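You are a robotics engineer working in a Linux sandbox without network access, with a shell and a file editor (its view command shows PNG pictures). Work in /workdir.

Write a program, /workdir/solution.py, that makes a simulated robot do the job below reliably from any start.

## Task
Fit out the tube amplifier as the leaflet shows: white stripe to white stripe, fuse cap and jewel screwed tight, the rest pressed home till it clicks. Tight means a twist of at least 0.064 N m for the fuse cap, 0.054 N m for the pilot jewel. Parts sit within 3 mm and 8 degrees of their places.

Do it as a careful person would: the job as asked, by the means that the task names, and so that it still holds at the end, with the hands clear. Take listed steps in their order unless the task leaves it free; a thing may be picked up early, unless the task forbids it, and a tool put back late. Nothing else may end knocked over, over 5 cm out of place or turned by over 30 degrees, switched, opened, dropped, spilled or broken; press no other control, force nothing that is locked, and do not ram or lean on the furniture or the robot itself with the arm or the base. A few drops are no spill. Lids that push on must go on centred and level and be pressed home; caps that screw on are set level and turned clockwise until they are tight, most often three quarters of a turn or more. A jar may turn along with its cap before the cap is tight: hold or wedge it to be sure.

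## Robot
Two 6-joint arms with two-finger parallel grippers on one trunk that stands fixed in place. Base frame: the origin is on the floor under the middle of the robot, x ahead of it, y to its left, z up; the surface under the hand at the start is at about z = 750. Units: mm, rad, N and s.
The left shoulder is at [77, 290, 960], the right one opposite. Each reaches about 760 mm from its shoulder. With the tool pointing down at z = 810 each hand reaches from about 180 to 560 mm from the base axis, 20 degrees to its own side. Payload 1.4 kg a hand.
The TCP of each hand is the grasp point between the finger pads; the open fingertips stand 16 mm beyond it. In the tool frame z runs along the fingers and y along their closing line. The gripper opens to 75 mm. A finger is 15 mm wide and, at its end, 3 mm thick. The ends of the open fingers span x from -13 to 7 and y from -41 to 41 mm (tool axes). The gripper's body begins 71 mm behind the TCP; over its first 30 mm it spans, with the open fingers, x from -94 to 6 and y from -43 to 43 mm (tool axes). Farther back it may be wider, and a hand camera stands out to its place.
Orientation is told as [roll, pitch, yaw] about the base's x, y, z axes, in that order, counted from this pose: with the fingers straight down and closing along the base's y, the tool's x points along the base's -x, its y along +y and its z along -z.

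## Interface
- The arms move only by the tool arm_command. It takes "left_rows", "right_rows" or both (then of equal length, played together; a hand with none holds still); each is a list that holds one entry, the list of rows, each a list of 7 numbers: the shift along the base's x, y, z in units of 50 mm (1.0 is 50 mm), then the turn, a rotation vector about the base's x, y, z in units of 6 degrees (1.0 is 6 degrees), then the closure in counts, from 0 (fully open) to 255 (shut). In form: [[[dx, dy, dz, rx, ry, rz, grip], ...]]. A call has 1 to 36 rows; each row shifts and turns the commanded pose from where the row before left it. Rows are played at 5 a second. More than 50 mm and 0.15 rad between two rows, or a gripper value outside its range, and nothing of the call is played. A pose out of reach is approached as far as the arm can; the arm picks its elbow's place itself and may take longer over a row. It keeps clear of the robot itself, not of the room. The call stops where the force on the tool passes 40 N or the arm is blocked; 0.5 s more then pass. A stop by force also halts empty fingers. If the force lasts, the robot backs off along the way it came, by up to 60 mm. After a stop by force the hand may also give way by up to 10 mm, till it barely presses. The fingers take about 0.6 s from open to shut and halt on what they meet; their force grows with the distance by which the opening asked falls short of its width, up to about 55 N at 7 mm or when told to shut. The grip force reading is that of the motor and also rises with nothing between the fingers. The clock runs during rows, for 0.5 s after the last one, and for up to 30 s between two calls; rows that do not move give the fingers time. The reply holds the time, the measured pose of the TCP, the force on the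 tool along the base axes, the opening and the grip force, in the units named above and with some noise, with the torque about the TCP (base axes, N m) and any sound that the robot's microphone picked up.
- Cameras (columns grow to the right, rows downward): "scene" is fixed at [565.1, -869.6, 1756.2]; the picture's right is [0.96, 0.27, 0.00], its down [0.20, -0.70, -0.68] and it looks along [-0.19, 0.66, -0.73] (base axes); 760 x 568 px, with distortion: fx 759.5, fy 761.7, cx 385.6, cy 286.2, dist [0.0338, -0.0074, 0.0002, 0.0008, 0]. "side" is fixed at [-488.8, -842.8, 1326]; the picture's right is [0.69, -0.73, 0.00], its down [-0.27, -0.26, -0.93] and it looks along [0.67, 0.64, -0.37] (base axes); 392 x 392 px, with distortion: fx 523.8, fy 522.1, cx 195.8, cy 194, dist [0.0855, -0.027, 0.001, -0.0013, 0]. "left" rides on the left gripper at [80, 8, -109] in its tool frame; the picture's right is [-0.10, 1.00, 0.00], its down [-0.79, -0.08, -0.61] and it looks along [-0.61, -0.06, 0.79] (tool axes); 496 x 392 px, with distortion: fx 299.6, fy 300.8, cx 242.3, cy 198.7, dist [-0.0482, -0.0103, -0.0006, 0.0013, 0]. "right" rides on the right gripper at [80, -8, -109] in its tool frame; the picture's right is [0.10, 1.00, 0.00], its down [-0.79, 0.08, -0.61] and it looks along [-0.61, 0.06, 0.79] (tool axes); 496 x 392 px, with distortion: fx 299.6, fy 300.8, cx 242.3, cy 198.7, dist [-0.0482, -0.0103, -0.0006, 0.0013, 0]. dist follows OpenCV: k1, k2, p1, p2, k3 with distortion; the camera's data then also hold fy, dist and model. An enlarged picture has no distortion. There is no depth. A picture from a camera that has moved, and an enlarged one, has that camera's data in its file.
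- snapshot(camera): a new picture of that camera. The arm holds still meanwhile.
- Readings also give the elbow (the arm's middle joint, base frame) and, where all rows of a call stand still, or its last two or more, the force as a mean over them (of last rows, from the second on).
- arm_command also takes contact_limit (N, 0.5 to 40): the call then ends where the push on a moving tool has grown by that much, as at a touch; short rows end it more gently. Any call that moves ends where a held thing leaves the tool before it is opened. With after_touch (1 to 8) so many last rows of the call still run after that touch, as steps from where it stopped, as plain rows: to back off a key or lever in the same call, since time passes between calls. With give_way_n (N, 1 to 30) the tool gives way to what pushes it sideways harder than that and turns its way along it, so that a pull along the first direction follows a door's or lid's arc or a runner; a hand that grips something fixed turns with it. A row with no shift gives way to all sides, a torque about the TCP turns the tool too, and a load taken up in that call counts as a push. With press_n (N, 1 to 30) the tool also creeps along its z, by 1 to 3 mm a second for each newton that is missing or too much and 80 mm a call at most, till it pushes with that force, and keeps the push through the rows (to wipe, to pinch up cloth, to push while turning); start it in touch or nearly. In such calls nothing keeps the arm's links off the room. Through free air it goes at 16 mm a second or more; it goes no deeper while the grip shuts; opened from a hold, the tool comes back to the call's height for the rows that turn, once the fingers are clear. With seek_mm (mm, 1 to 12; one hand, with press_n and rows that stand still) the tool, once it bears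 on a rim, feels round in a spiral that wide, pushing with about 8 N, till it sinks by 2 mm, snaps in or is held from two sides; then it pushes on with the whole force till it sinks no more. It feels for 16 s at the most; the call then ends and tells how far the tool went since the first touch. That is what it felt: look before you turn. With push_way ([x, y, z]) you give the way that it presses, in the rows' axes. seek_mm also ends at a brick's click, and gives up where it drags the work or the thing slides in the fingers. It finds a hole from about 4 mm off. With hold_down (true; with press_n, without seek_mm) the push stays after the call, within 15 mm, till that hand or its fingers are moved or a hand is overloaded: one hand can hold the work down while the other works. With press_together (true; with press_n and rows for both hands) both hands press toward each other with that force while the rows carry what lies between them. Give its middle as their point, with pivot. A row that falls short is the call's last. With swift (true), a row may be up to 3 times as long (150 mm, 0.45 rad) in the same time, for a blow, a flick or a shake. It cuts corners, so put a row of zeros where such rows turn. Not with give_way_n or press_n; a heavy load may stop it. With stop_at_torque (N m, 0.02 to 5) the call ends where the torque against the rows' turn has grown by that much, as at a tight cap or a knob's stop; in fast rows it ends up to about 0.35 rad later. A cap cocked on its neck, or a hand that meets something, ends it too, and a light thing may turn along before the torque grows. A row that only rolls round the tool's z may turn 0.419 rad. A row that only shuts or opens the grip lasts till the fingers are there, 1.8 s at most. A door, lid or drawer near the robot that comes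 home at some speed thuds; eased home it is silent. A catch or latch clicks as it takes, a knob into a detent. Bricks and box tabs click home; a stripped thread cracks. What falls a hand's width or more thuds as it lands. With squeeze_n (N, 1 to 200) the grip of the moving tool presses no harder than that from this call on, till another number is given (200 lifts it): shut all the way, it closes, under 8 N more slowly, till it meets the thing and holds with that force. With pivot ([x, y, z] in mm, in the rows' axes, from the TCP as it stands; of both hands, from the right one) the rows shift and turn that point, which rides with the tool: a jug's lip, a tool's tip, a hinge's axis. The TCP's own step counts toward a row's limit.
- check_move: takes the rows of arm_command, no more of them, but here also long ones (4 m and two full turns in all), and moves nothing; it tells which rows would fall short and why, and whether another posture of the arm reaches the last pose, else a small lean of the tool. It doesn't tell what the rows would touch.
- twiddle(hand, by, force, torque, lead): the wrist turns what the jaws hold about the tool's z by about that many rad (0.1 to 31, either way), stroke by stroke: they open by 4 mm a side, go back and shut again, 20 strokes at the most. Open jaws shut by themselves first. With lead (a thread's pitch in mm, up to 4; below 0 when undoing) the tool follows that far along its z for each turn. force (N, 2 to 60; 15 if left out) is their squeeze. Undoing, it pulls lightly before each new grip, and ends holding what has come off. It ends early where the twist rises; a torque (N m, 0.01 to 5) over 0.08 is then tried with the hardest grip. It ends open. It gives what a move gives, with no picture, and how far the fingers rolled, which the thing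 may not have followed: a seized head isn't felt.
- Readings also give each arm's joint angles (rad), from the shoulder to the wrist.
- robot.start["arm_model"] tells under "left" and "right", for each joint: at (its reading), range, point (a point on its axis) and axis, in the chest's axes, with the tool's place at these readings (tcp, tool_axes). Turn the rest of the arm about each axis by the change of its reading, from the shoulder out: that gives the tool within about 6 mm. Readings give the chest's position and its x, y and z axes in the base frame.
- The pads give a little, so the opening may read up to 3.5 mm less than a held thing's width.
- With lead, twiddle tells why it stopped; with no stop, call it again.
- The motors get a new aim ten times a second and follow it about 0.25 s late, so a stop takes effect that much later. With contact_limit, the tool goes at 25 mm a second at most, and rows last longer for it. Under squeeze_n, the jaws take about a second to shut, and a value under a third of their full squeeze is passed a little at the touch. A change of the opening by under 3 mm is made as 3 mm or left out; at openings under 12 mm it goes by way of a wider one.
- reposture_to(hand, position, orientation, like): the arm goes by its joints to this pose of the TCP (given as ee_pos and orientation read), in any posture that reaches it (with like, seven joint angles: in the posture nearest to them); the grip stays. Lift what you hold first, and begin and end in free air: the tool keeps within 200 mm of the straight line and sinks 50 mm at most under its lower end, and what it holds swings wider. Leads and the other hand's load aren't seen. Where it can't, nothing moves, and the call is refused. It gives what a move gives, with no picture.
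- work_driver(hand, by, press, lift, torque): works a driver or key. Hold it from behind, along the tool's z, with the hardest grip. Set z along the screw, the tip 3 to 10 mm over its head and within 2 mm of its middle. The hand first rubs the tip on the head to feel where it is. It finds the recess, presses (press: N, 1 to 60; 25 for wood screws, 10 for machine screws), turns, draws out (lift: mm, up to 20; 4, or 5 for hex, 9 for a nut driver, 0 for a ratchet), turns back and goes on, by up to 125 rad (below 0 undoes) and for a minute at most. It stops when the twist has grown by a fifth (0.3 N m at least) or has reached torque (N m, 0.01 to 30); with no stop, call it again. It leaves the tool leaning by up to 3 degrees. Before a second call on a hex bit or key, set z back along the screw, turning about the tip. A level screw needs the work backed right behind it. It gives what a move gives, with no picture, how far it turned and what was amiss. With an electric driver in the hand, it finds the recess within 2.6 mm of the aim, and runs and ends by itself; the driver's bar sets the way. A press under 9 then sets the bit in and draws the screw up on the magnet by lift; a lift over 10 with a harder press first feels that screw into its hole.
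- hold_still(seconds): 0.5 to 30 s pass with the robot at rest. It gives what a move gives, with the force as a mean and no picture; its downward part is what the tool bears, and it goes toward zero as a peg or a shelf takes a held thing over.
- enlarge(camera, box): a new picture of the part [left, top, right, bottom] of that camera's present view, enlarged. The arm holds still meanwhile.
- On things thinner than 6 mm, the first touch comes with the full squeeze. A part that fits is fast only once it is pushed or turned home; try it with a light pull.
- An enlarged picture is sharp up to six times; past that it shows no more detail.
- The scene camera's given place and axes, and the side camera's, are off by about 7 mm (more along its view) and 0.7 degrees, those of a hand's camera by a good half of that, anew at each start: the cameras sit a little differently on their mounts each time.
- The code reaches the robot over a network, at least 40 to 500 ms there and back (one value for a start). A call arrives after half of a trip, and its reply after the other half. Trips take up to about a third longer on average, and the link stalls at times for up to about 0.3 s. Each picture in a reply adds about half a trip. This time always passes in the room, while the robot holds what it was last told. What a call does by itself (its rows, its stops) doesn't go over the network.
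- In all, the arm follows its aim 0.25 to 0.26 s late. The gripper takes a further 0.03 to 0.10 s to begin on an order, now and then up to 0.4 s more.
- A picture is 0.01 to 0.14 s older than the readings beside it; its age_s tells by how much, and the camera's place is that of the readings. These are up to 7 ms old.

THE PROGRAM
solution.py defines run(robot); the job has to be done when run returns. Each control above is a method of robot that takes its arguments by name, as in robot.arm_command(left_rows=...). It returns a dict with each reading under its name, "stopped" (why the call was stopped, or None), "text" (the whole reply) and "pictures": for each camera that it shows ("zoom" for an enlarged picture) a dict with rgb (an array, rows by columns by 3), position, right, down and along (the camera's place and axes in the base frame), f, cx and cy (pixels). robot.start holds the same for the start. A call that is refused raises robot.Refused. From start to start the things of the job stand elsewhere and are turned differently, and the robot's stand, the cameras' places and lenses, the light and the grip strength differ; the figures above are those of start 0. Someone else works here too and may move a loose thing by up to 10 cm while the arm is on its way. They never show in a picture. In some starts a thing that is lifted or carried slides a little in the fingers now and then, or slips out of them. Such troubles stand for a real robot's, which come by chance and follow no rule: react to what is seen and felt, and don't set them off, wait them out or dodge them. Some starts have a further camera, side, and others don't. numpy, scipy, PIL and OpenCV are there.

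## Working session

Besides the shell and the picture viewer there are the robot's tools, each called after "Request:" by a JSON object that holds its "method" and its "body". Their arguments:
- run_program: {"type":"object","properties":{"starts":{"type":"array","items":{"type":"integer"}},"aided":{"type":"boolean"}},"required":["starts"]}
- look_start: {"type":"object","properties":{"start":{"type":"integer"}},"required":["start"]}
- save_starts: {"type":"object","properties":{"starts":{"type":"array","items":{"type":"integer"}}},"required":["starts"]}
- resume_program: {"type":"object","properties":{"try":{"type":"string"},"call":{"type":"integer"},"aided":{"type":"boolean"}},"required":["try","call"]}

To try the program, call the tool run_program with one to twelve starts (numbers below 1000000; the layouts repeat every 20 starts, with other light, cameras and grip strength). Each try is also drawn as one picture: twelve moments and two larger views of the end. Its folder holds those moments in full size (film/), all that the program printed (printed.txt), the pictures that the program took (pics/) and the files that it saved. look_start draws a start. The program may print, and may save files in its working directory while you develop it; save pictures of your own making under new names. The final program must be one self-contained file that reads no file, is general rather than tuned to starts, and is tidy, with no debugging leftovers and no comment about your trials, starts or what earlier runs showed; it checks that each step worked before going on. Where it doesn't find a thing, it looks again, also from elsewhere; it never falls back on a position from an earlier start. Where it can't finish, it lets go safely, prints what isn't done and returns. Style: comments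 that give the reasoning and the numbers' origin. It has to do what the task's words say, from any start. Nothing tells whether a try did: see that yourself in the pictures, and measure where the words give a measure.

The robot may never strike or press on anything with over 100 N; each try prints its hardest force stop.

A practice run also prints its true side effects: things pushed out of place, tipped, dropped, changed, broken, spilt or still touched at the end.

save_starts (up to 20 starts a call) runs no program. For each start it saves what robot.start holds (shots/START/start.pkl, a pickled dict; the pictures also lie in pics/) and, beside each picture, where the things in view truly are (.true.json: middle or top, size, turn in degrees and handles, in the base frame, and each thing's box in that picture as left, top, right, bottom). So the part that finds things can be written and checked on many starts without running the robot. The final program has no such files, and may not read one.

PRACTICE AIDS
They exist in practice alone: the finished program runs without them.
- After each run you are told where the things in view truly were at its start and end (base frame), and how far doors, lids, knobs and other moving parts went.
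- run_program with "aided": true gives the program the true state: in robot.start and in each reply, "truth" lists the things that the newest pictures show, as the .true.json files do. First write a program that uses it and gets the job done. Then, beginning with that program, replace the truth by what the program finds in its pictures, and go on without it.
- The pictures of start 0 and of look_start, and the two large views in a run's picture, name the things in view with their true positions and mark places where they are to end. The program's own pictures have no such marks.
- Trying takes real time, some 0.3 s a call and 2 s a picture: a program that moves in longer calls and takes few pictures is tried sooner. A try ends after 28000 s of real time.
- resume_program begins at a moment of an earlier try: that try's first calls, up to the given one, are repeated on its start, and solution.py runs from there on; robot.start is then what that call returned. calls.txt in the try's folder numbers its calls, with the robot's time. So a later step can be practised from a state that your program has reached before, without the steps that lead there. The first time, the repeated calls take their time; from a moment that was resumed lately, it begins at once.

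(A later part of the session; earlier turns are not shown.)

```bash
cd /workdir && cat src/1_geometry.py src/2_model.py
```

```text
"""Fit out the Club 15 tube amplifier in the order of its leaflet."""
from dataclasses import dataclass, field, replace
from functools import cache
from itertools import groupby

import cv2
import numpy as np
from scipy.ndimage import maximum_filter1d
from scipy.spatial.transform import Rotation

# ---------------------------------------------------------------------------------------------
# Poses are 4 x 4 matrices. A small change is six numbers: a shift (mm) and a turn (rad).
# ---------------------------------------------------------------------------------------------
UP = np.array([0.0, 0.0, 1.0])
FINGERS_DOWN = np.diag([-1.0, 1.0, -1.0])   # the tool's axes at roll, pitch and yaw zero
inv = np.linalg.inv
norm = np.linalg.norm


def turn(vector):
    return Rotation.from_rotvec(vector).as_matrix()


def pose(position=(0, 0, 0), axes=np.eye(3)):
    matrix = np.eye(4)
    matrix[:3, :3], matrix[:3, 3] = axes, position
    return matrix


def moved(matrix, step):
    """The pose shifted, and turned about its own origin; the step is in the parent's axes."""
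    return pose(matrix[:3, 3] + step[:3], turn(step[3:]) @ matrix[:3, :3])


def raised(matrix, height):
    return pose(height * UP) @ matrix


def change(start, end):
    """The step for which moved(start, step) is end."""
    spin = Rotation.from_matrix(end[:3, :3] @ start[:3, :3].T).as_rotvec()
    return np.r_[end[:3, 3] - start[:3, 3], spin]


def carry(matrix, points):
    return np.asarray(points, float) @ matrix[:3, :3].T + matrix[:3, 3]


def spread(shift, spin):
    """A covariance from standard deviations in mm and degrees (one number or three each)."""
    return np.diag(np.r_[np.broadcast_to(shift, 3), np.radians(np.broadcast_to(spin, 3))] ** 2)


def unit(vectors):
    return vectors / np.maximum(norm(vectors, axis=-1, keepdims=True), 1e-9)


class Trouble(Exception):
    """A step did not work, and the reason."""


# ---------------------------------------------------------------------------------------------
# What the things look like, in mm, measured with the cameras. Only shapes stand here: where
# the chassis and the parts are is found anew in the pictures. The chassis frame has its origin
# under the middle of the chassis, x toward its back, y toward the fuse end and z up.
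# ---------------------------------------------------------------------------------------------
@dataclass
class Shape:
    """A round thing that stands on z = 0."""
    drums: list                                  # (radius, foot, top): its solid body
    rims: list                                   # (radius, height): circles that show as edges
    walls: list = field(default_factory=list)    # (radius, foot, top): sides that show as edges
    glass: list = field(default_factory=list)    # drums that take up room but hide nothing
    mark: tuple = None                           # (x, z, 1) of a white stripe, (x, z, -1) of a pointer
    flutes: int = 0                              # so many hollows run down its side, one along x

    @property
    def height(self):
        return max(top for _, _, top in self.drums + self.glass)

    @property
    def radius(self):
        return max(radius for radius, _, _ in self.drums + self.glass)

    def __add__(self, other):
        return Shape(self.drums + other.drums, self.rims + other.rims, self.walls + other.walls,
                     self.glass + other.glass, self.mark, self.flutes)


def post(radius, height, bore=None, mark=None):
    rims = [(radius, 0), (radius, height)] + ([(bore, height)] if bore else [])
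    return Shape([(radius, 0, height)], rims, [(radius, 0, height)], mark=mark)


@dataclass(eq=False)
class Thing:
    shape: Shape
    pose: np.ndarray
    kind: "Kind" = None


DECK = 45.0                                      # the height of the chassis' top
OCTAL, NOVAL = post(16.85, 10, 10.4, (-13.6, 10, 1)), post(12.8, 14, 11.35)
FUSE_HOLDER, LAMP = post(7.4, 22, 3.7), post(5.0, 11)
SHAFT = Shape([(3, 0, 12), (6, 0, 2)], [(2.9, 11.6)], [(2.95, 2, 11.6)])
SOCKETS = {name: Thing(shape, pose((x, y, DECK))) for name, shape, x, y in (
    ("fuse holder", FUSE_HOLDER, -48, 80), ("pilot lamp", LAMP, -56, 26),
    ("volume", SHAFT, -54, -30), ("treble", SHAFT, -54, -82), ("bass", SHAFT, -54, -134),
    ("V1", NOVAL, -8, -90), ("V2", NOVAL, -8, -30), ("V3", NOVAL, -8, 30),
    ("outer black socket", OCTAL, 44, -62), ("inner black socket", OCTAL, 44, 0),
    ("brown socket", OCTAL, 44, 62), ("blue socket", OCTAL, -26, 130))}
TABLE = -10.0                                    # chassis and parts stand on a board 10 mm thick
# The board, the chassis and its two transformers, as lowest and highest corner.
BLOCKS = np.array([[(-104, -374, TABLE), (104, 374, 0)],
                   [(-75, -170, 0), (75, 170, DECK)],
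                   [(6, 96, DECK), (68, 162, 106)],
                   [(13, -160, DECK), (66, -108, 92)]], float)
DECK_CORNERS = [(-74.8, -169.7, DECK), (74.7, -169.7, DECK), (74.7, 169.6, DECK), (-74.8, 169.6, DECK)]
BOARD_CORNERS = [(-104.3, -374.2, 0), (104, -374.2, 0), (104, 374.2, 0), (-104.3, 374.2, 0)]


@dataclass(eq=False)
class Kind:
    """A kind of part and how it is handled. Heights on the chassis are those of its foot."""
    name: str
    shape: Shape
    ring: Shape                # the wooden ring that it stands in on the board, if any
    tips: float                # how far above its foot the fingertips end
    mouth: float               # its height over the deck when it meets its socket's rim
    seat: float                # its height over the deck when it is home
    paint: list                # (radius, height, lightness, redness): circles of a telling colour
    fixing: str = "click"      # "click", "thread" or "loose"

    @property
    def standing(self):
        return self.shape + self.ring if self.ring else self.shape

    @property
    def from_afar(self):
        """Flutes don't show at a distance; the rims then look round, at their mean radius."""
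        scale = 0.955 if self.shape.flutes else 1
        return replace(self.standing, flutes=0, rims=[(scale * radius, z) for radius, z in self.standing.rims])


def octal(radius, drums, rims, walls=(), glass=()):
    """A part on an eight-pin base of this radius."""
    return Shape([(radius, 10, 28), *drums], [(radius, 10), (radius, 28), *rims],
                 [(radius, 10, 28), *walls], [(10, 0, 10), *glass], (-radius - 0.2, 19, 1))


# Of the glass tubes, the mica discs inside show best. Colours are logarithms of ratios, counted
# from the board's grey, so that they hold in any light.
FUSE = Kind("fuse", Shape([(3.15, 0, 32)], [(3.15, 0.3), (3.15, 6.8), (3.15, 25.6), (3.15, 32.1)],
                          [(3.1, 0, 6.5), (2.95, 7, 25), (3.1, 25.5, 32)]),
            post(10, 12.7), 24, 22, 1.3, [(8, 12.7, 0.5, 0.55)], "loose")
FUSE_CAP = Kind("fuse cap", Shape([(11.7, 0, 20.2), (10.7, 0, 21.3)], [(11.7, 0.5), (11.65, 20.2), (10.7, 21.4)],
                                  [(11.8, 0, 20)]), None, 7, 22, 15.7, [(9.5, 21.3, -0.8, 0.1)], "thread")
JEWEL = Kind("jewel", Shape([(9.3, 0, 13.8), (8.3, 0, 15), (6, 15, 19)], [(9.5, 0.2), (9.3, 13.8), (8.3, 15.2)],
                            [(9.5, 0, 14)]), None, 4, 11, 0.2, [(3, 19, -0.2, 1.6)], "thread")
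KNOB = Kind("knob", Shape([(10.4, 0, 16.8), (9.35, 0, 17.8)], [(11.2, 0.6), (11.2, 16.8), (10.05, 17.8)],
                          [(11.2, 0.6, 16.8)], [(11, 0, 17.8)], (6.5, 17.8, -1), 8),
            None, 4, 12, 2.4, [(6, 17.8, 0.9, 0.1)])
PREAMP = Kind("preamp tube", Shape([(9.2, 13.8, 50)], [(10.45, 5.7), (9.25, 13.8), (9.3, 36.5)],
                                   [(10.9, 6, 45)], [(10.9, 0, 57)]),
              post(16, 12.8), 28, 9, 2.7, [(14, 12.8, 0.45, 0.55)])
SHIELD = Kind("shield", Shape([(14.7, 0, 62.2), (13.6, 0, 63.2)], [(14.8, 0), (14.7, 62.2), (13.6, 63.2), (6, 63.2)],
                              [(14.75, 0, 62)]), None, 36, 14, 0.7, [(10, 63.2, 0.5, 0.1), (3, 63.2, -1.1, 0.2)])
POWER = Kind("power tube", octal(16, [(11.9, 35.5, 84)], [(12.8, 35.2), (12, 70.8)], glass=[(15, 28, 92)]),
             post(17, 10), 50, 10, 0.3, [(16, 19, -1.1, 0.15)])
RECTIFIER = Kind("rectifier", octal(16, [(11.8, 37.5, 92)], [(11.9, 37.4), (11.85, 79.9)], glass=[(19.5, 28, 100)]),
                 post(17, 10), 55, 10, 0.3, [(16, 19, -1.1, 0.8)])
CAN = Kind("filter can", octal(17.45, [(17.7, 28, 77), (15.9, 77, 80)], [(17.75, 77), (15.95, 80)], [(17.7, 28, 77)]),
           post(17, 10), 50, 10, 0.3, [(17.7, 45, 0.15, -0.7)])

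LEAFLET = [(FUSE, "fuse holder"), (FUSE_CAP, "fuse holder"), (JEWEL, "pilot lamp"),
           (KNOB, "volume"), (KNOB, "treble"), (KNOB, "bass"),
           (PREAMP, "V1"), (PREAMP, "V2"), (PREAMP, "V3"), (SHIELD, "V1"), (SHIELD, "V2"), (SHIELD, "V3"),
           (POWER, "outer black socket"), (POWER, "inner black socket"),
           (CAN, "blue socket"), (RECTIFIER, "brown socket")]

# One finger in the tool frame, y counted outward from its pad: its slanted far edge and the
# outer side of its straight near edge. These two lines are its outline for the hand camera.
FINGER_FAR = np.array([(5, -0.3, 16), (-5.15, -0.3, 16), (-19.9, 0, 0), (-39.8, 1.5, -22), (-50.5, 2.3, -33)])
FINGER_NEAR = np.array([(6, 3, 15), (6.2, 4.7, 5), (5.5, 7.4, -8), (6.3, 13.4, -25), (5.7, 21.1, -42)])
FINGER_ROOT = np.array([(6, 29, -58), (6, 0, -58), (-94, 2, -58)])
TIP = 16.0                                       # the fingertips' reach beyond the TCP


def outward(angle):
    return np.stack([np.cos(angle), np.sin(angle), 0 * angle], -1)


def circle(radius, height):
    """Points on a level circle, and the circle's direction at each."""
    out = outward(np.linspace(0, 2 * np.pi, int(np.clip(4 * radius, 16, 40)), endpoint=False))
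    return radius * out + height * UP, np.cross(UP, out)


def line(corners, pitch):
    """Points along a chain of straight lines, and the direction at each."""
    points, ways = [], []
    for start, end in zip(np.array(corners[:-1], float), np.array(corners[1:], float)):
        count = max(2, int(norm(end - start) / pitch))
        points.append(start + np.outer((np.arange(count) + 0.5) / count, end - start))
        ways.append(np.tile(unit(end - start), (count, 1)))
    return np.vstack(points), np.vstack(ways)


def fluted(radius, height, flutes):
    """Points along a fluted rim, whose hollows go in by 9 % of the radius."""
    corners = np.arange(2 * flutes + 1)
    radii = radius * np.where(corners % 2, 1, 0.91)
    return line(radii[:, None] * outward(corners * np.pi / flutes) + height * UP, 2)


def joined(edges):
    return tuple(np.vstack([np.zeros((0, 3))] + [edge[k] for edge in edges]) for k in (0, 1))


def outline(thing, eye):
    """The edges that a round thing could show to an eye, hidden ones included."""
    flutes = thing.shape.flutes
    edges = [fluted(*rim, flutes) if flutes else circle(*rim) for rim in thing.shape.rims]
    x, y, _ = carry(inv(thing.pose), eye)
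    for radius, foot, top in thing.shape.walls:
        if np.hypot(x, y) > 2.5 * radius:        # from right above, a wall has no outline
            for side in (1, -1):
                angle = np.arctan2(y, x) + side * np.arccos(radius / np.hypot(x, y))
                if flutes:                       # the outline is the nearest ridge
                    angle = (np.floor(angle * flutes / (2 * np.pi)) + 0.5) * 2 * np.pi / flutes
                rim = radius * outward(angle)
                edges.append(line([rim + foot * UP, rim + top * UP], 2.5))
    points, ways = joined(edges)
    return carry(thing.pose, points), ways @ thing.pose[:3, :3].T


def hidden(points, eye, things, blocks=()):
    """Which points lie behind one of the things or blocks. Solids count 0.3 mm smaller, so
    that they don't hide their own edges."""
    covered = np.zeros(len(points), bool)
    for thing in things:
        back = inv(thing.pose)
        start = carry(back, points)
        ray = carry(back, eye) - start + 1e-9
        square, along = (ray[:, :2] ** 2).sum(1), (start[:, :2] * ray[:, :2]).sum(1)
        for radius, foot, top in thing.shape.drums:
            root = along ** 2 - square * ((start[:, :2] ** 2).sum(1) - (radius - 0.3) ** 2)
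            half = np.sqrt(np.maximum(root, 0))
            ends = (np.array([[foot + 0.3], [top - 0.3]]) - start[:, 2]) / ray[:, 2]
            enter = np.maximum.reduce([(-along - half) / square, ends.min(0), 0 * half])
            leave = np.minimum.reduce([(-along + half) / square, ends.max(0), 0 * half + 1])
            covered |= leave > enter
    for low, high in blocks:
        ends = (np.array([low + 0.4, high - 0.4])[:, None] - points) / (eye - points + 1e-9)
        covered |= ends.max(0).min(1) > np.maximum(ends.min(0).max(1), 0)
    return covered


def fingers(points, opening):
    """A finger's points placed on both fingers."""
    return [(points + (0, opening / 2, 0)) * (1, side, 1) for side in (1, -1)]


def gripper(opening):
    """Points on the surface of the gripper and its camera, in the tool frame."""
    levels = np.arange(TIP, -59, -4)
    far = np.interp(-levels, (-16, 0, 22, 35, 58), (-5, -20, -40, -58, -86))
    thick = np.interp(-levels, (-16, 8, 25, 58), (3, 7.4, 13.4, 29))
    finger = joined([line([(6, 0, z), (6, y, z), (x, 2, z), (6, 0, z)], 5) for x, y, z in zip(far, thick, levels)])[0]
    wide = max(43, opening / 2 + 29)
    body = [line([(6, wide, z), (-94, wide, z), (-94, -wide, z), (6, -wide, z), (6, wide, z)], 10)[0]
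            for z in (-60, -80, -100)]
    camera = np.array(np.meshgrid(*[(-25, -8, 8, 25)] * 3)).reshape(3, -1).T + (80, 0, -115)
    return np.vstack([*fingers(finger, opening), *body, camera])


def surface(thing):
    return carry(thing.pose, np.vstack([circle(radius, height)[0]
                                        for radius, foot, top in thing.shape.drums + thing.shape.glass
                                        for height in np.linspace(foot, top, 2 + int((top - foot) / 15))]))
```

```bash
cd /workdir && cat src/3_vision.py src/4_arm.py src/5_bench.py
```

```text
# ---------------------------------------------------------------------------------------------
# Fitting a model's edges to pictures
# ---------------------------------------------------------------------------------------------
class Picture:
    BINS = 8                                     # directions that edges are sorted into

    def __init__(self, shot):
        self.rgb = shot["rgb"].astype(np.float32)
        # The square root evens out the contrast of edges in light and in shadow.
        self.tone = cv2.GaussianBlur(np.sqrt(self.rgb + 4), (0, 0), 0.7)
        self.focal = np.array([shot["f"], shot.get("fy", shot["f"])])
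        self.centre = np.array([shot["cx"], shot["cy"]])
        self.dist = shot.get("dist", np.zeros(5))
        self.size = np.array(self.rgb.shape[1::-1])
        axes = Rotation.from_matrix(np.array([shot["right"], shot["down"], shot["along"]]).T)
        self.told = pose(shot["position"], axes.as_matrix())
        self.covered = np.zeros(self.rgb.shape[:2], np.uint8)    # by the gripper
        self._distances = None

    def project(self, points):
        """Pixels of points given in the camera's frame."""
        depth = np.maximum(points[..., 2], 5.0)
        x, y = points[..., 0] / depth, points[..., 1] / depth
        square = np.minimum(x * x + y * y, 1.5)  # farther out, the lens formula folds back
        k1, k2, p1, p2, k3 = self.dist
        radial = 1 + square * (k1 + square * (k2 + square * k3))
        bent = np.stack([x * radial + 2 * p1 * x * y + p2 * (square + 2 * x * x),
                         y * radial + p1 * (square + 2 * y * y) + 2 * p2 * x * y], -1)
        return bent * self.focal + self.centre

    def cover(self, points):
        """Marks the hull of these points, and 2 mm around it, as hidden by the gripper."""
        hull = cv2.convexHull(np.rint(self.project(points)).astype(np.int32))
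        cv2.fillConvexPoly(self.covered, hull, 1)
        cv2.polylines(self.covered, [hull], True, 1, int(4 * self.focal[0] / points[:, 2].max()))

    def shows(self, pixels, border=4):
        return ((pixels >= border) & (pixels < self.size - border - 1)).all(-1)

    def clear(self, pixels):
        return self.shows(pixels) & (self.at(self.covered, pixels) == 0)

    def at(self, layer, pixels):
        index = np.clip(np.rint(pixels).astype(int), 0, self.size - 1)
        return layer[index[..., 1], index[..., 0]]

    def edge_distance(self, pixels, ways):
        """How far each pixel is from an edge that runs its way."""
        if self._distances is None:
            slopes = [cv2.Sobel(self.tone, cv2.CV_32F, dx, 1 - dx) for dx in (1, 0)]
            best = np.hypot(*slopes).argmax(2)[..., None]
            dx, dy = (np.take_along_axis(slope, best, 2)[..., 0] for slope in slopes)
            edges = cv2.Canny((100 * dx).astype(np.int16), (100 * dy).astype(np.int16),
                              120, 240, L2gradient=True) > 0
            runs = np.arctan2(dx, -dy) * self.BINS / np.pi
            self._distances = np.stack([cv2.distanceTransform(
                (~edges | (abs((runs - k + 4) % self.BINS - 4) > 1)).astype(np.uint8), cv2.DIST_L2, 3)
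                for k in range(self.BINS)], -1)
        bins = np.rint(np.arctan2(ways[..., 1], ways[..., 0]) * self.BINS / np.pi).astype(int) % self.BINS
        index = np.clip(np.rint(pixels).astype(int), 0, self.size - 1)
        return np.where(self.shows(pixels), self._distances[index[..., 1], index[..., 0], bins], 99)

    def edge_across(self, pixels, normals, reach):
        """The offset along each normal to the likeliest edge within reach, and its contrast."""
        steps = np.arange(-reach - 1, reach + 1.01, 0.5)
        profile = 0
        for beside in (-1, 0, 1):
            spots = (pixels + beside * normals[:, ::-1] * (1, -1))[:, None] + steps[:, None] * normals[:, None]
            profile = profile + cv2.remap(self.tone, spots.astype(np.float32), None, cv2.INTER_CUBIC,
                                          borderMode=cv2.BORDER_REPLICATE) / 3
        slope = norm(profile[:, 2:] - profile[:, :-2], axis=2)
        before, here, after, steps = slope[:, :-2], slope[:, 1:-1], slope[:, 2:], steps[2:-2]
        merit = np.where((here > before) & (here >= after), np.minimum(here, 2.0), 0)
        merit *= np.exp(-0.5 * (steps / (0.6 * reach)) ** 2)
        best = np.arange(len(pixels)), merit.argmax(1)
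        bend = np.minimum(before[best] - 2 * here[best] + after[best], -1e-6)
        offset = steps[best[1]] + np.clip(0.25 * (before[best] - after[best]) / bend, -0.5, 0.5)
        return offset, np.where(merit[best] > 0, here[best], 0)


@dataclass
class Fit:
    step: np.ndarray           # how the model has to be moved from the guess
    information: np.ndarray    # the inverse covariance that the pictures alone give
    share: float               # the part of the model's edges that the pictures confirm
    count: int                 # how many points of its edges were in view


def mismatch(picture, placings, points, ways, limit):
    """For each placing of the model in the camera's frame, how far its edges lie from those in
    the picture: 0 on them, 1 at the limit (pixels) or farther."""
    axes, origins = placings[:, :3, :3].transpose(0, 2, 1), placings[:, None, :3, 3]
    pixels = picture.project(points @ axes + origins)
    ahead = picture.project((points + ways) @ axes + origins)
    return np.minimum(picture.edge_distance(pixels, ahead - pixels) / limit, 1).mean(1)


def search(views, guess, covariance):
    """A coarse step for the model. Steps are drawn from what is known of it, and the drawing
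    narrows round by round to those that match best."""
    draw = np.random.default_rng(0).multivariate_normal
    mean, width, weight = np.zeros(6), 1.5 * covariance, inv(covariance)
    for limit in (12, 10, 8, 6, 5, 4, 3, 3):
        steps = draw(mean, width, 500, check_valid="ignore")
        placings = np.tile(np.eye(4), (len(steps), 1, 1))
        placings[:, :3, :3], placings[:, :3, 3] = turn(steps[:, 3:]), steps[:, :3]
        cost = 0.002 * ((steps @ weight) * steps).sum(1)
        for picture, points, ways in views:
            thin = slice(None, None, 1 + len(points) // 200)
            cost += mismatch(picture, guess @ placings, points[thin], ways[thin], limit) / len(views)
        best = steps[np.argsort(cost)[:30]]
        mean, width = best[:10].mean(0), 1.3 * np.cov(best.T) + 0.15 * width
    return mean


def refine(views, guess, covariance, step, reaches):
    """Gauss-Newton steps that pull the model's edges onto those of the pictures."""
    weight = inv(covariance)
    for reach in reaches:
        information, pull, confirmed = np.zeros((6, 6)), np.zeros(6), []
        for picture, points, ways in views:
            arms = points @ turn(step[3:]).T
            spots = arms + step[:3]
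            pixels = picture.project(carry(guess, spots))
            slopes = np.stack([picture.project(carry(guess, spots + 0.1 * axis)) - pixels
                               for axis in np.eye(3)], -1) / 0.1
            normals = unit(np.einsum("nij,nj->ni", slopes, ways @ turn(step[3:]).T))[:, ::-1] * (1, -1)
            offset, contrast = picture.edge_across(pixels, normals, reach)
            across = np.einsum("ni,nij->nj", normals, slopes)
            jacobian = np.c_[across, np.cross(arms, across)]
            # Contrast under 0.25 is grain. Edges far from the model's are other things'.
            trust = np.clip((contrast - 0.25) / 0.6, 0, 1) / (1 + (offset / (0.3 * reach)) ** 2)
            information += jacobian.T @ (trust[:, None] * jacobian)
            pull += jacobian.T @ (trust * offset)
            confirmed += list((contrast > 0.35) & (abs(offset) < 1.0))
        step = step + np.linalg.solve(information + weight, pull - weight @ step)
    return Fit(step, information, float(np.mean(confirmed)), len(confirmed))


def fit(edges_in_view, guess, covariance, coarse=True):
    """Fits a model whose frame is guessed to lie at `guess` in the camera's.

    edges_in_view(placing) lists (picture, points, directions) for a placing of the model. The
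    fit starts from the guess and from the coarse search's result, and the better one stands.
    """
    def views_at(step):
        return [view for view in edges_in_view(guess @ moved(np.eye(4), step)) if len(view[1]) >= 6]

    best = Fit(np.zeros(6), np.zeros((6, 6)), 0.0, 0)
    views = views_at(best.step)
    if not views:
        return best
    for step in [best.step] + ([search(views, guess, covariance)] if coarse else []):
        rough = refine(views, guess, covariance, step, (6, 5, 4, 3, 3))
        fine_views = views_at(rough.step)
        if fine_views:
            result = refine(fine_views, guess, covariance, rough.step, (3, 2.5, 2, 2, 2))
            best = max(best, result, key=lambda found: found.share)
    return best


# ---------------------------------------------------------------------------------------------
# The arm's geometry, and how far it stands from where it reads
# ---------------------------------------------------------------------------------------------
class Linkage:
    """One arm as robot.start describes it. `base` is the robot's base in the working frame."""
    STIFFNESS = 1000.0 * np.array([80, 80, 80, 10, 10, 10])    # N mm per rad, from force against lag

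    def __init__(self, start, side, base):
        model = start["arm_model"][side]
        chest = base @ pose(start["chest position"], np.array(start["chest axes"]).T)
        self.joints = [j for j, axis in enumerate(model["axis"]) if any(axis)]
        self.axes = unit(np.array(model["axis"])[self.joints]) @ chest[:3, :3].T
        self.points = carry(chest, model["point"])[self.joints]
        self.rest = np.array(model["at"])[self.joints]
        self.range = np.array(model["range"])[self.joints]
        axes = Rotation.from_matrix(np.array(model["tool_axes"]).T).as_matrix()
        self.tool = chest @ pose(model["tcp"], axes)

    def forward(self, angles):
        """The tool's pose, its change with each joint, and a point on each joint's axis."""
        chain, axes, points = np.eye(4), [], []
        for axis, point, spin in zip(self.axes, self.points, turn(self.axes * (angles - self.rest)[:, None])):
            axes.append(chain[:3, :3] @ axis)
            points.append(carry(chain, point))
            chain = chain @ pose(point - spin @ point, spin)
        tool = chain @ self.tool
        return tool, np.c_[np.cross(axes, tool[:3, 3] - points), axes].T, np.array(points)

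    def solve(self, target, start=None):
        """Joint angles for a pose, and the room (rad) that the tightest joint has left."""
        angles = self.rest if start is None else start
        scale = np.array([1, 1, 1, 200, 200, 200])                   # a hand is 200 mm long
        for _ in range(40):
            tool, jacobian, _ = self.forward(angles)
            miss, jacobian = scale * change(tool, target), scale[:, None] * jacobian
            if norm(miss) < 0.2:
                return angles, min((angles - self.range[:, 0]).min(), (self.range[:, 1] - angles).min())
            step = np.linalg.solve(jacobian.T @ jacobian + 25 * np.eye(6), jacobian.T @ miss)
            angles = angles + step * min(1, 0.4 / abs(step).max())
        return angles, -1.0

    def pushing(self, target, force, start=None):
        """The command under which the tool stays at the target while it pushes straight down.
        The joints are so soft that it lies about 3 mm lower and 3 mm nearer for each newton;
        a command straight below the target would shove the work sideways."""
        angles = self.solve(target, start)[0]
        tool, jacobian, _ = self.forward(angles)
        return moved(target, change(tool, self.forward(angles - force * jacobian[2] / self.STIFFNESS)[0]))


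class PoseError:
    """Learns the step from the tool's pose as read to its pose as seen.

    A Gaussian process: most of the step comes from the joints' zero points and from sag, which
    hold for all postures; the rest changes slowly with posture, or from move to move (play).
    """
    ZERO, SAG = 0.035, 0.02          # rad: the readings are off by 2 to 6 degrees in all
    CHASSIS = np.diag([10, 10, 8, 0, 0, 0.04])    # how far off its first placing may be
    SLOW, SPAN = spread(1.5, 0.4), 0.6           # the part that changes over so many rad
    PLAY = spread(0.5, 0.15)

    def __init__(self, linkage):
        self.linkage = linkage
        self.looks = []              # (angles, causes, step, covariance)
        self._solved = None

    def causes(self, angles):
        tool, jacobian, points = self.linkage.forward(angles)
        # A joint sags with the lever of the hand's weight about it; 300 mm is a usual lever.
        levers = (np.cross(jacobian[3:].T, (tool[:3, 3] + points[-1]) / 2 - points) @ UP) / 300
        chassis = self.CHASSIS.copy()
        chassis[:3, 5] = chassis[5, 5] * np.cross(UP, tool[:3, 3] - self.linkage.tool[:3, 3])
        return np.c_[self.ZERO * jacobian, self.SAG * jacobian * levers, chassis]

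    def shared(self, angles, causes):
        """The covariance between the step at these angles and the step at each look."""
        return np.hstack([np.zeros((6, 0))] + [
            causes @ look[1].T + self.SLOW * np.exp(-0.5 * (norm(angles - look[0]) / self.SPAN) ** 2)
            for look in self.looks])

    def add(self, angles, step, covariance):
        # A look in nearly the same posture replaces the older one.
        self.looks = [look for look in self.looks if norm(look[0] - angles) > 0.05][-59:]
        self.looks.append((angles, self.causes(angles), step, covariance))
        table = np.vstack([self.shared(*look[:2]) for look in self.looks])
        for k, look in enumerate(self.looks):
            table[6 * k:6 * k + 6, 6 * k:6 * k + 6] += look[3] + self.PLAY
        self._solved = inv(table)

    def predict(self, angles):
        """The step to expect at these joint angles, and its covariance."""
        causes = self.causes(angles)
        covariance = causes @ causes.T + self.SLOW + self.PLAY
        if not self.looks:
            return np.zeros(6), covariance
        shared = self.shared(angles, causes)
        gain = shared @ self._solved
        return gain @ np.concatenate([look[2] for look in self.looks]), covariance - gain @ shared.T


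# ---------------------------------------------------------------------------------------------
# The bench: everything below works in the chassis frame
# ---------------------------------------------------------------------------------------------
STRAIGHT_EDGES = joined([line(corners + corners[:1], 6) for corners in (DECK_CORNERS, BOARD_CORNERS)])


class Bench:
    """Where the robot stands as seen from the chassis, and what stands on chassis and board."""

    def __init__(self, chassis):
        self.base = inv(chassis)
        self.things = list(SOCKETS.values())
        self.misses = []                         # (kind, spot) where a close look found no such part

    def edges(self, eye, in_front=()):
        """The edges of all that stands still, as far as an eye can see them."""
        points, ways = joined([STRAIGHT_EDGES] + [outline(thing, eye) for thing in self.things])
        shown = ~hidden(points, eye, self.things + list(in_front), BLOCKS)
        return points[shown], ways[shown]

    def solids(self, points, ignore=()):
        """For each solid on the bench: how far beside it the points are, and the height of its top."""
        yield np.zeros(len(points)), TABLE
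        for low, high in BLOCKS:
            yield norm(np.maximum(np.maximum(low - points, points - high), 0)[:, :2], axis=1), high[2]
        for thing in self.things:
            if thing not in ignore:
                out = norm(points[:, :2] - thing.pose[:2, 3], axis=1)
                for radius, _, top in thing.shape.drums + thing.shape.glass:
                    yield np.maximum(out - radius, 0), thing.pose[2, 3] + top

    def gaps(self, points, ignore=()):
        """How near the points come to each solid."""
        return np.array([np.hypot(beside, np.maximum(points[:, 2] - top, 0)).min()
                         for beside, top in self.solids(points, ignore)])

    def lift(self, points, margin):
        """How far the points have to be raised to be a margin clear of everything."""
        return max(top + margin - points[beside < margin, 2].min(initial=np.inf)
                   for beside, top in self.solids(points))


def in_view(pictures, placing, points, ways):
    """For each picture, the points of a placed model that it shows."""
    spots = carry(placing, points)
    views = []
    for picture in pictures:
        shown = (spots[:, 2] > 30) & picture.clear(picture.project(spots))
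        views.append((picture, points[shown], ways[shown]))
    return views


def place_camera(pictures, camera, pivot, covariance, edges, coarse=True):
    """Corrects a camera's pose by the edges in its pictures. It gives the fit, whose step
    (about the pivot) is the camera's, and the corrected pose."""
    def edges_in_view(placing):
        points, ways = edges(pivot + inv(placing)[:3, 3])
        return in_view(pictures, placing, points - pivot, ways)

    found = fit(edges_in_view, inv(camera) @ pose(pivot), covariance, coarse)
    undone = inv(moved(np.eye(4), found.step))
    found.step = change(np.eye(4), undone)
    return found, pose(pivot) @ undone @ pose(-pivot) @ camera


def place_thing(pictures, camera, thing, covariance, others, coarse=True):
    """Corrects a thing's pose by its edges. The covariance is in the thing's own frame."""
    def edges_in_view(placing):
        placed = Thing(thing.shape, camera @ placing)
        points, ways = outline(placed, camera[:3, 3])
        shown = ~hidden(points, camera[:3, 3], [placed, *others], BLOCKS)
        return in_view(pictures, placing, carry(inv(placed.pose), points[shown]), ways[shown] @ placed.pose[:3, :3])

    found = fit(edges_in_view, inv(camera) @ thing.pose, covariance, coarse)
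    return found, thing.pose @ moved(np.eye(4), found.step)


def mark_turn(picture, camera, thing, within, others=()):
    """By how much (rad) a thing's stripe or pointer is turned from where its pose puts it, or
    None if it doesn't show within so many degrees. The marks are 1.4 to 3.6 mm wide."""
    x, z, sign = thing.shape.mark
    degrees = np.arange(-180, 180)
    points = carry(thing.pose, x * outward(np.radians(degrees)) + z * UP)
    pixels = picture.project(carry(inv(camera), points))
    tone = sign * np.log(picture.at(cv2.GaussianBlur(picture.rgb, (0, 0), 1.5), pixels).min(1) + 8)
    shown = picture.clear(pixels) & ~hidden(points, camera[:3, 3], [thing, *others], BLOCKS)
    flank = int(np.degrees(3.8 / abs(x)))
    contrast = tone - np.maximum(np.roll(tone, flank), np.roll(tone, -flank))
    contrast *= shown & np.roll(shown, flank) & np.roll(shown, -flank) & (abs(degrees) <= within + flank)
    peak = np.argmax(contrast)
    near = peak + np.arange(-flank, flank + 1)
    # A mark's contrast is 1 to 2, a glint's up to 0.5. A mark that is partly hidden reads askew.
    if contrast[peak] < 0.65 or not shown[(peak + np.array([-1.5, 1.5]) * flank).astype(int) % 360].all():
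        return None
    return np.radians(near[contrast[near % 360] > contrast[peak] / 2].mean() - 180)
```

```bash
cd /workdir && cat src/6_hand.py src/7_find.py
```

```text
# ---------------------------------------------------------------------------------------------
# One hand with its camera
# ---------------------------------------------------------------------------------------------
class Hand:
    def __init__(self, robot, bench, side):
        self.robot, self.bench, self.side = robot, bench, side
        self.reply = robot.start
        self.linkage = Linkage(robot.start, side, bench.base)
        self.error = PoseError(self.linkage)
        self.last_look = None                    # (joint angles, what the learnt error missed there)
        self.blind = 0                           # looks in a row that failed
        self.aim = self.read                     # the commanded pose, which the arm trails
        self.trail = np.zeros(6)                 # by how much it does so in free air, on average
        self.closure = 0
        self.clicked = False
        self.held = None                         # a Thing whose pose is in the tool frame
        camera = Picture(robot.start["pictures"][side]).told
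        self.mount = inv(self.read) @ bench.base @ camera

    # --- readings ---
    def reading(self, name):
        return np.array(self.reply[f"{self.side}_{name}"], float)

    @property
    def angles(self):
        return self.reading("joint angles")[self.linkage.joints]

    @property
    def read(self):
        axes = Rotation.from_euler("xyz", self.reading("orientation")).as_matrix() @ FINGERS_DOWN
        return self.bench.base @ pose(self.reading("ee_pos"), axes)

    def offset(self, angles):
        """The step from read to true pose. Near the last look, that look counts in full."""
        step = self.error.predict(angles)[0]
        if self.last_look:
            step = step + self.last_look[1] * np.exp(-0.5 * (norm(angles - self.last_look[0]) / 0.3) ** 2)
        return step

    @property
    def tool(self):
        """The best estimate of the tool's true pose."""
        return moved(self.read, self.offset(self.angles))

    @property
    def camera(self):
        return self.tool @ self.mount

    @property
    def part(self):
        """The best estimate of the held part's true pose."""
        return self.tool @ self.held.pose

    def aim_for(self, goal):
        """What the tool's pose will read when it truly is at the goal."""
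        angles = self.linkage.solve(moved(goal, -self.offset(self.angles)), self.angles)[0]
        return moved(goal, -self.offset(angles))

    def command_for(self, goal, force=0.0):
        """The command under which the tool stands at the goal and pushes down with a force."""
        return moved(self.linkage.pushing(self.aim_for(goal), force, self.angles), self.trail)

    def room(self, goal, force=0.0):
        """How far (rad) the tightest joint stays from its limit at a goal."""
        aim = self.aim_for(goal)
        return self.linkage.solve(self.linkage.pushing(aim, force) if force else aim)[1]

    # --- moving ---
    def steer(self, aims, speed=150.0, rest=1, **options):
        """Leads the command through poses at a speed (mm/s; a turn counts with a 300 mm lever).
        It gives why it was stopped, or None."""
        rows = []
        for aim in aims:
            step = change(self.aim, aim)
            count = int(max(1, np.ceil(max(norm(step[:3]), 300 * norm(step[3:])) / (0.2 * speed))))
            shift, spin = np.reshape(step, (2, 3)) @ self.bench.base[:3, :3] / count
            rows += [[*(shift / 50).tolist(), *(spin / np.radians(6)).tolist(), self.closure]] * count
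            self.aim = aim
        rows += [[0.0] * 6 + [self.closure]] * rest
        for first in range(0, len(rows), 36):
            self.reply = self.robot.arm_command(**{f"{self.side}_rows": [rows[first:first + 36]]}, **options)
            self.clicked |= any(sound in str(self.reply.get("heard")) for sound in ("snap", "click"))
            stop = self.reply["stopped"] or ("out of reach" if "out of reach" in self.reply["text"] else None)
            if stop:
                self.aim = self.read
                return stop
        return None

    def glide(self, aims, speed=150.0):
        """Steers where nothing should be in the way."""
        stop = self.steer(aims, speed)
        if stop:
            raise Trouble(f"the {self.side} arm was stopped on its way ({stop})")

    def set_opening(self, width, **options):
        self.closure = int(np.clip(round(255 * (1 - width / 75)), 0, 255))
        self.steer([], rest=2, **options)

    def go(self, goal, within=5.0, speed=150.0, tries=4):
        """Moves the tool to a pose. Friction leaves the arm short of each command by a few mm,
        so what is left over is commanded again."""
        for _ in range(tries):
            step = change(self.read, self.aim_for(goal))
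            if max(norm(step[:3]), 80 * norm(step[3:])) < within:
                return
            self.glide([moved(self.aim, step)], speed)
            self.trail += 0.4 * (change(self.read, self.aim) - self.trail)

    def route(self, start, goal, points):
        """Poses that lead from above the start to above the goal in an arch, with the points
        (tool frame) 15 mm clear of all things."""
        step = change(start, goal)
        shares = np.linspace(0, 1, 2 + int(norm(step[:2]) / 15 + norm(step[3:]) / 0.15))
        poses = [moved(start, share * step) for share in shares]
        lifts = np.array([max(0, self.bench.lift(carry(each, points), 15)) for each in poses])
        lifts = maximum_filter1d(lifts, 3)       # also between the poses
        corners = [0]
        while corners[-1] < len(poses) - 1:      # a string pulled taut over the heights
            here = corners[-1]
            slopes = (lifts[here + 1:] - lifts[here]) / (shares[here + 1:] - shares[here])
            corners.append(len(poses) - 1 - np.argmax(slopes[::-1] > slopes.max() - 1e-6))
        return [raised(poses[k], lifts[k]) for k in corners]

    def travel(self, goal):
        """Goes to a pose, or as low over it as is clear, over the things on the bench."""
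        points = np.vstack([gripper(self.reading("opening"))] + ([surface(self.held)] if self.held else []))
        first, *others = self.route(self.tool, goal, points)
        self.go(first, 6, speed=80, tries=2)
        self.glide([raised(self.aim_for(each), 3) for each in others], 180)      # the arm sags by 3 mm

    # --- seeing ---
    def picture(self, about=None, width=100.0):
        """The camera's whole view, or an enlargement of so many mm about a point (tool frame)."""
        if about is None:
            picture = Picture(self.robot.snapshot(camera=self.side)["pictures"][self.side])
        else:
            whole = Picture(self.robot.start["pictures"][self.side])
            spot = carry(inv(self.mount), about)
            half = np.minimum(whole.size / whole.size[0] * whole.focal[0] * width / 2 / spot[2], whole.size / 2 - 1)
            middle = np.clip(whole.project(spot), half, whole.size - 1 - half)
            box = np.rint(np.r_[middle - half, middle + half]).astype(int).tolist()
            picture = Picture(self.robot.enlarge(camera=self.side, box=box)["pictures"]["zoom"])
        body = [(x, y, -58) for x in (6, -94) for y in (-70, 70)]
        for corners in fingers(np.vstack([FINGER_FAR, FINGER_NEAR, FINGER_ROOT]), self.reading("opening")) + [body]:
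            picture.cover(carry(inv(self.mount), corners))
        return picture

    def look(self, about=None, width=100.0):
        """Takes pictures, finds the tool's true pose from the bench's edges in them, and gives them."""
        self.steer([])                           # the arm creeps for a moment after a move
        pictures = [self.picture()]
        if about is not None:
            pictures.append(self.picture(carry(inv(self.tool), about), width))
        guess, covariance = self.tool, 2 * self.error.predict(self.angles)[1]
        in_front = [Thing(self.held.shape, guess @ self.held.pose)] if self.held else []
        found, camera = place_camera(pictures, guess @ self.mount, guess[:3, 3], covariance,
                                     lambda eye: self.bench.edges(eye, in_front))
        # Clutter alone confirms up to half of the edges; so poor a fit may only bear out the guess.
        good = found.count > 100 and found.share > (0.4 if norm(found.step[:3]) < 3 else 0.58)
        self.blind = 0 if good else self.blind + 1
        if self.blind >= 3:
            raise Trouble(f"the {self.side} camera does not find the chassis")
        if good:
            step = change(self.read, camera @ inv(self.mount))
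            self.error.add(self.angles, step, inv(found.information / 4 + inv(4 * covariance)))
            self.last_look = self.angles, step - self.error.predict(self.angles)[0]
        return pictures

    def calibrate(self):
        """Finds how the camera sits on the gripper from the fingers' outline. The mount is told
        only to about 4 mm and 0.4 degrees; several openings tell depth from sideways shift."""
        edges = joined([line(FINGER_FAR, 2), line(FINGER_NEAR, 2)])
        shots = []
        for width in (18, 45, 75):
            self.set_opening(width)
            points = np.vstack(fingers(edges[0], self.reading("opening")))
            ways = np.vstack(fingers(edges[1], 0))
            for picture in (self.picture(), self.picture((0, 0, 0), width + 50)):
                picture.covered[:] = 0
                shots.append((picture, points - self.mount[:3, 3], ways))
        found = fit(lambda placing: [in_view([picture], placing, points, ways)[0] for picture, points, ways in shots],
                    inv(self.mount) @ pose(self.mount[:3, 3]), spread(4, 0.35))
        if found.share < 0.5:
            raise Trouble(f"the {self.side} camera does not show its fingers clearly")
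        self.mount = pose(self.mount[:3, 3]) @ inv(moved(np.eye(4), found.step)) @ pose(-self.mount[:3, 3]) @ self.mount


# ---------------------------------------------------------------------------------------------
# Finding the chassis and the parts
# ---------------------------------------------------------------------------------------------
BOARD_TOP = 760.0                                # base frame: a 10 mm board on the table at 750
SIGHT = 280.0                                    # farther to a camera's side, parts hide each other


def placings_at(spots, angles=0.0):
    """Upright poses at these spots, turned by these angles."""
    placings = np.tile(np.eye(4), (len(spots), 1, 1))
    placings[:, :3, :3], placings[:, :3, 3] = turn(np.outer(angles, UP)), spots
    return placings


def best_apart(spots, costs, distance, count):
    """The indices of the cheapest spots that lie a distance apart."""
    costs, chosen = np.array(costs), []
    while len(chosen) < count and np.isfinite(costs.min()):
        chosen.append(costs.argmin())
        costs[norm(spots - spots[chosen[-1]], axis=1) < distance] = np.inf
    return chosen


def find_chassis(picture):
    """The chassis' pose in the base frame, or None. Its edges are tried at all places within
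    the arms' reach, lying more or less across; the best few are then fitted."""
    bench, eye = Bench(np.eye(4)), picture.told[:3, 3]
    x, y, yaw = np.mgrid[200:620:12, -300:301:12, -0.7:0.71:0.05].reshape(3, -1)
    placings = placings_at(np.c_[x, y, 0 * x + BOARD_TOP], yaw)
    points, ways = bench.edges(eye - placings[:, :3, 3].mean(0))
    thin = slice(None, None, len(points) // 150)
    costs = np.concatenate([mismatch(picture, inv(picture.told) @ some, points[thin], ways[thin], 12)
                            for some in np.array_split(placings, 100)])
    share, seen = 0, None
    for placing in placings[best_apart(np.c_[x, y, 400 * yaw], costs, 30, 4)]:
        found = fit(lambda guess: in_view([picture], guess, *bench.edges(inv(guess)[:3, 3])),
                    inv(picture.told) @ placing, spread(10, 3))
        if found.share > share:
            share, seen = found.share, placing @ moved(np.eye(4), found.step)
    if share < 0.58:                             # clutter alone confirms up to half of the edges
        return None
    # The table is level: what the chassis seems to lean is the camera's error.
    level = turn(change(np.eye(4), seen)[5] * UP)
    return pose(eye + level @ seen[:3, :3].T @ (seen[:3, 3] - eye), level)


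def tints(picture, camera, spots):
    """The picture's lightness and redness, counted from those of the board at these spots."""
    logs = np.log(cv2.GaussianBlur(picture.rgb, (0, 0), 0.8) + 5)
    layer = np.dstack([logs.mean(2), logs[..., 0] - logs[..., 2]])
    pixels = picture.project(carry(inv(camera), spots))
    return layer - np.median(picture.at(layer, pixels[picture.clear(pixels)]), axis=0)


def likeness(picture, camera, tint, kind, spots, others):
    """How much the picture looks like a part of this kind, by edges and by colour, at each of
    some spots close together: 0 to 1, or NaN where a good deal of it would be out of sight."""
    middle, eye = spots.mean(0), camera[:3, 3]
    unseen = np.full(len(spots), np.nan)
    if norm(middle[:2] - eye[:2]) > SIGHT:
        return unseen
    thing = Thing(kind.from_afar, pose(middle))
    points, ways = outline(thing, eye)
    shown = ~hidden(points, eye, [thing])
    points, ways = points[shown][::3] - middle, ways[shown][::3]
    in_sight = picture.clear(picture.project(carry(inv(camera), spots[:, None] + points)))
    in_sight &= ~hidden(points + middle, eye, others, BLOCKS)
    like = 1 - mismatch(picture, inv(camera) @ placings_at(spots), points, ways, 4)
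    for radius, height, *paint in kind.paint:
        ring = circle(radius, height)[0]
        ring = ring[~hidden(ring + middle, eye, [thing, *others], BLOCKS)]
        if len(ring) < 4:                        # from right above, a band doesn't show
            return unseen
        pixels = picture.project(carry(inv(camera), spots[:, None] + ring))
        # Shade changes the lightness more than the redness; print and glints spoil some points.
        misses = norm((picture.at(tint, pixels) - paint) / (1.0, 0.6), axis=2)
        like *= np.exp(-np.percentile(misses, 40, axis=1) ** 2 / 0.5)
    return np.where(in_sight.mean(1) > 0.7, like, np.nan)


def tiles_around(margin):
    """Spots 2.5 mm apart where a part could stand, in squares of 30 mm: on the board beside
    the chassis, and on the table within a margin round the board."""
    square = np.mgrid[0:30:2.5, 0:30:2.5, 0:1].reshape(3, -1).T
    for x in range(-105 - margin, 105 + margin, 30):
        for y in range(-375 - margin, 375 + margin, 30):
            tile = square + (x, y, 0)
            on_board, by_chassis = ((abs(tile[:, :2]) < high[:2] + 2).all(1) for _, high in BLOCKS[:2])
            if not by_chassis.all():
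                yield (tile + np.outer(~on_board, TABLE * UP))[~by_chassis]


def find_parts(views, bench, wanted, margin):
    """Finds parts of the wanted kinds; a view is a picture and its camera's pose. Each kind is
    tried at each spot. Then the best match claims its spot, and the others are judged anew with
    that part in the way, and so on."""
    fixed = [thing for thing in bench.things if not thing.kind]
    layers = [tints(*view, np.vstack(list(tiles_around(0)))) for view in views]

    def match(kind, spots, others):
        likes = np.array([likeness(*view, tint, kind, spots, others) for view, tint in zip(views, layers)])
        misses = sum(norm(spots - spot, axis=1) < 6 for missed, spot in bench.misses if missed is kind)
        # Two views count for more than one. What misled twice is not believed again.
        return np.nansum(likes, axis=0) / (np.isfinite(likes).sum(0) + 0.2) * (misses < 2)

    def free(part):
        return all(norm(part.pose[:2, 3] - other.pose[:2, 3]) > part.shape.radius + other.shape.radius - 5
                   for other in parts + fixed)

    tiles, candidates, parts = list(tiles_around(margin)), [], []
    spots = np.vstack(tiles)
    for kind in dict.fromkeys(wanted):
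        likes = np.concatenate([match(kind, tile, []) for tile in tiles])
        candidates += [Thing(kind.from_afar, pose(spots[k]), kind)
                       for k in best_apart(spots, -likes, 15, wanted.count(kind) + 4) if likes[k] > 0.15]
    near = np.mgrid[-1.6:2:0.8, -1.6:2:0.8, 0:1].reshape(3, -1).T
    while candidates:
        likes = [match(part.kind, part.pose[:3, 3] + near, parts).max() for part in candidates]
        best = candidates.pop(int(np.argmax(likes)))
        if max(likes) < 0.33:
            break
        if free(best) and confirm(views, best, parts + fixed):
            parts.append(best)
        candidates = [part for part in candidates
                      if sum(other.kind is part.kind for other in parts) < wanted.count(part.kind)]
    for part in parts:                           # once more, now that it is known what hides what
        confirm(views, part, [other for other in parts + fixed if other is not part])
    return [replace(part, shape=part.kind.standing) for part in parts]


def confirm(views, part, others):
    """Fits a part's edges in each view and puts it at the mean place. False if none fits."""
    fits = [place_thing([picture], camera, part, spread((3, 3, 0.1), 0.05), others)
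            for picture, camera in views if norm(part.pose[:2, 3] - camera[:2, 3]) < SIGHT]
    fits = [(found.count * found.share ** 4, seen[:2, 3]) for found, seen in fits
            if found.share > 0.55 and found.count > 40]
    if fits:
        weights, spots = zip(*fits)
        part.pose[:2, 3] = np.average(spots, 0, weights)
    return bool(fits)
```

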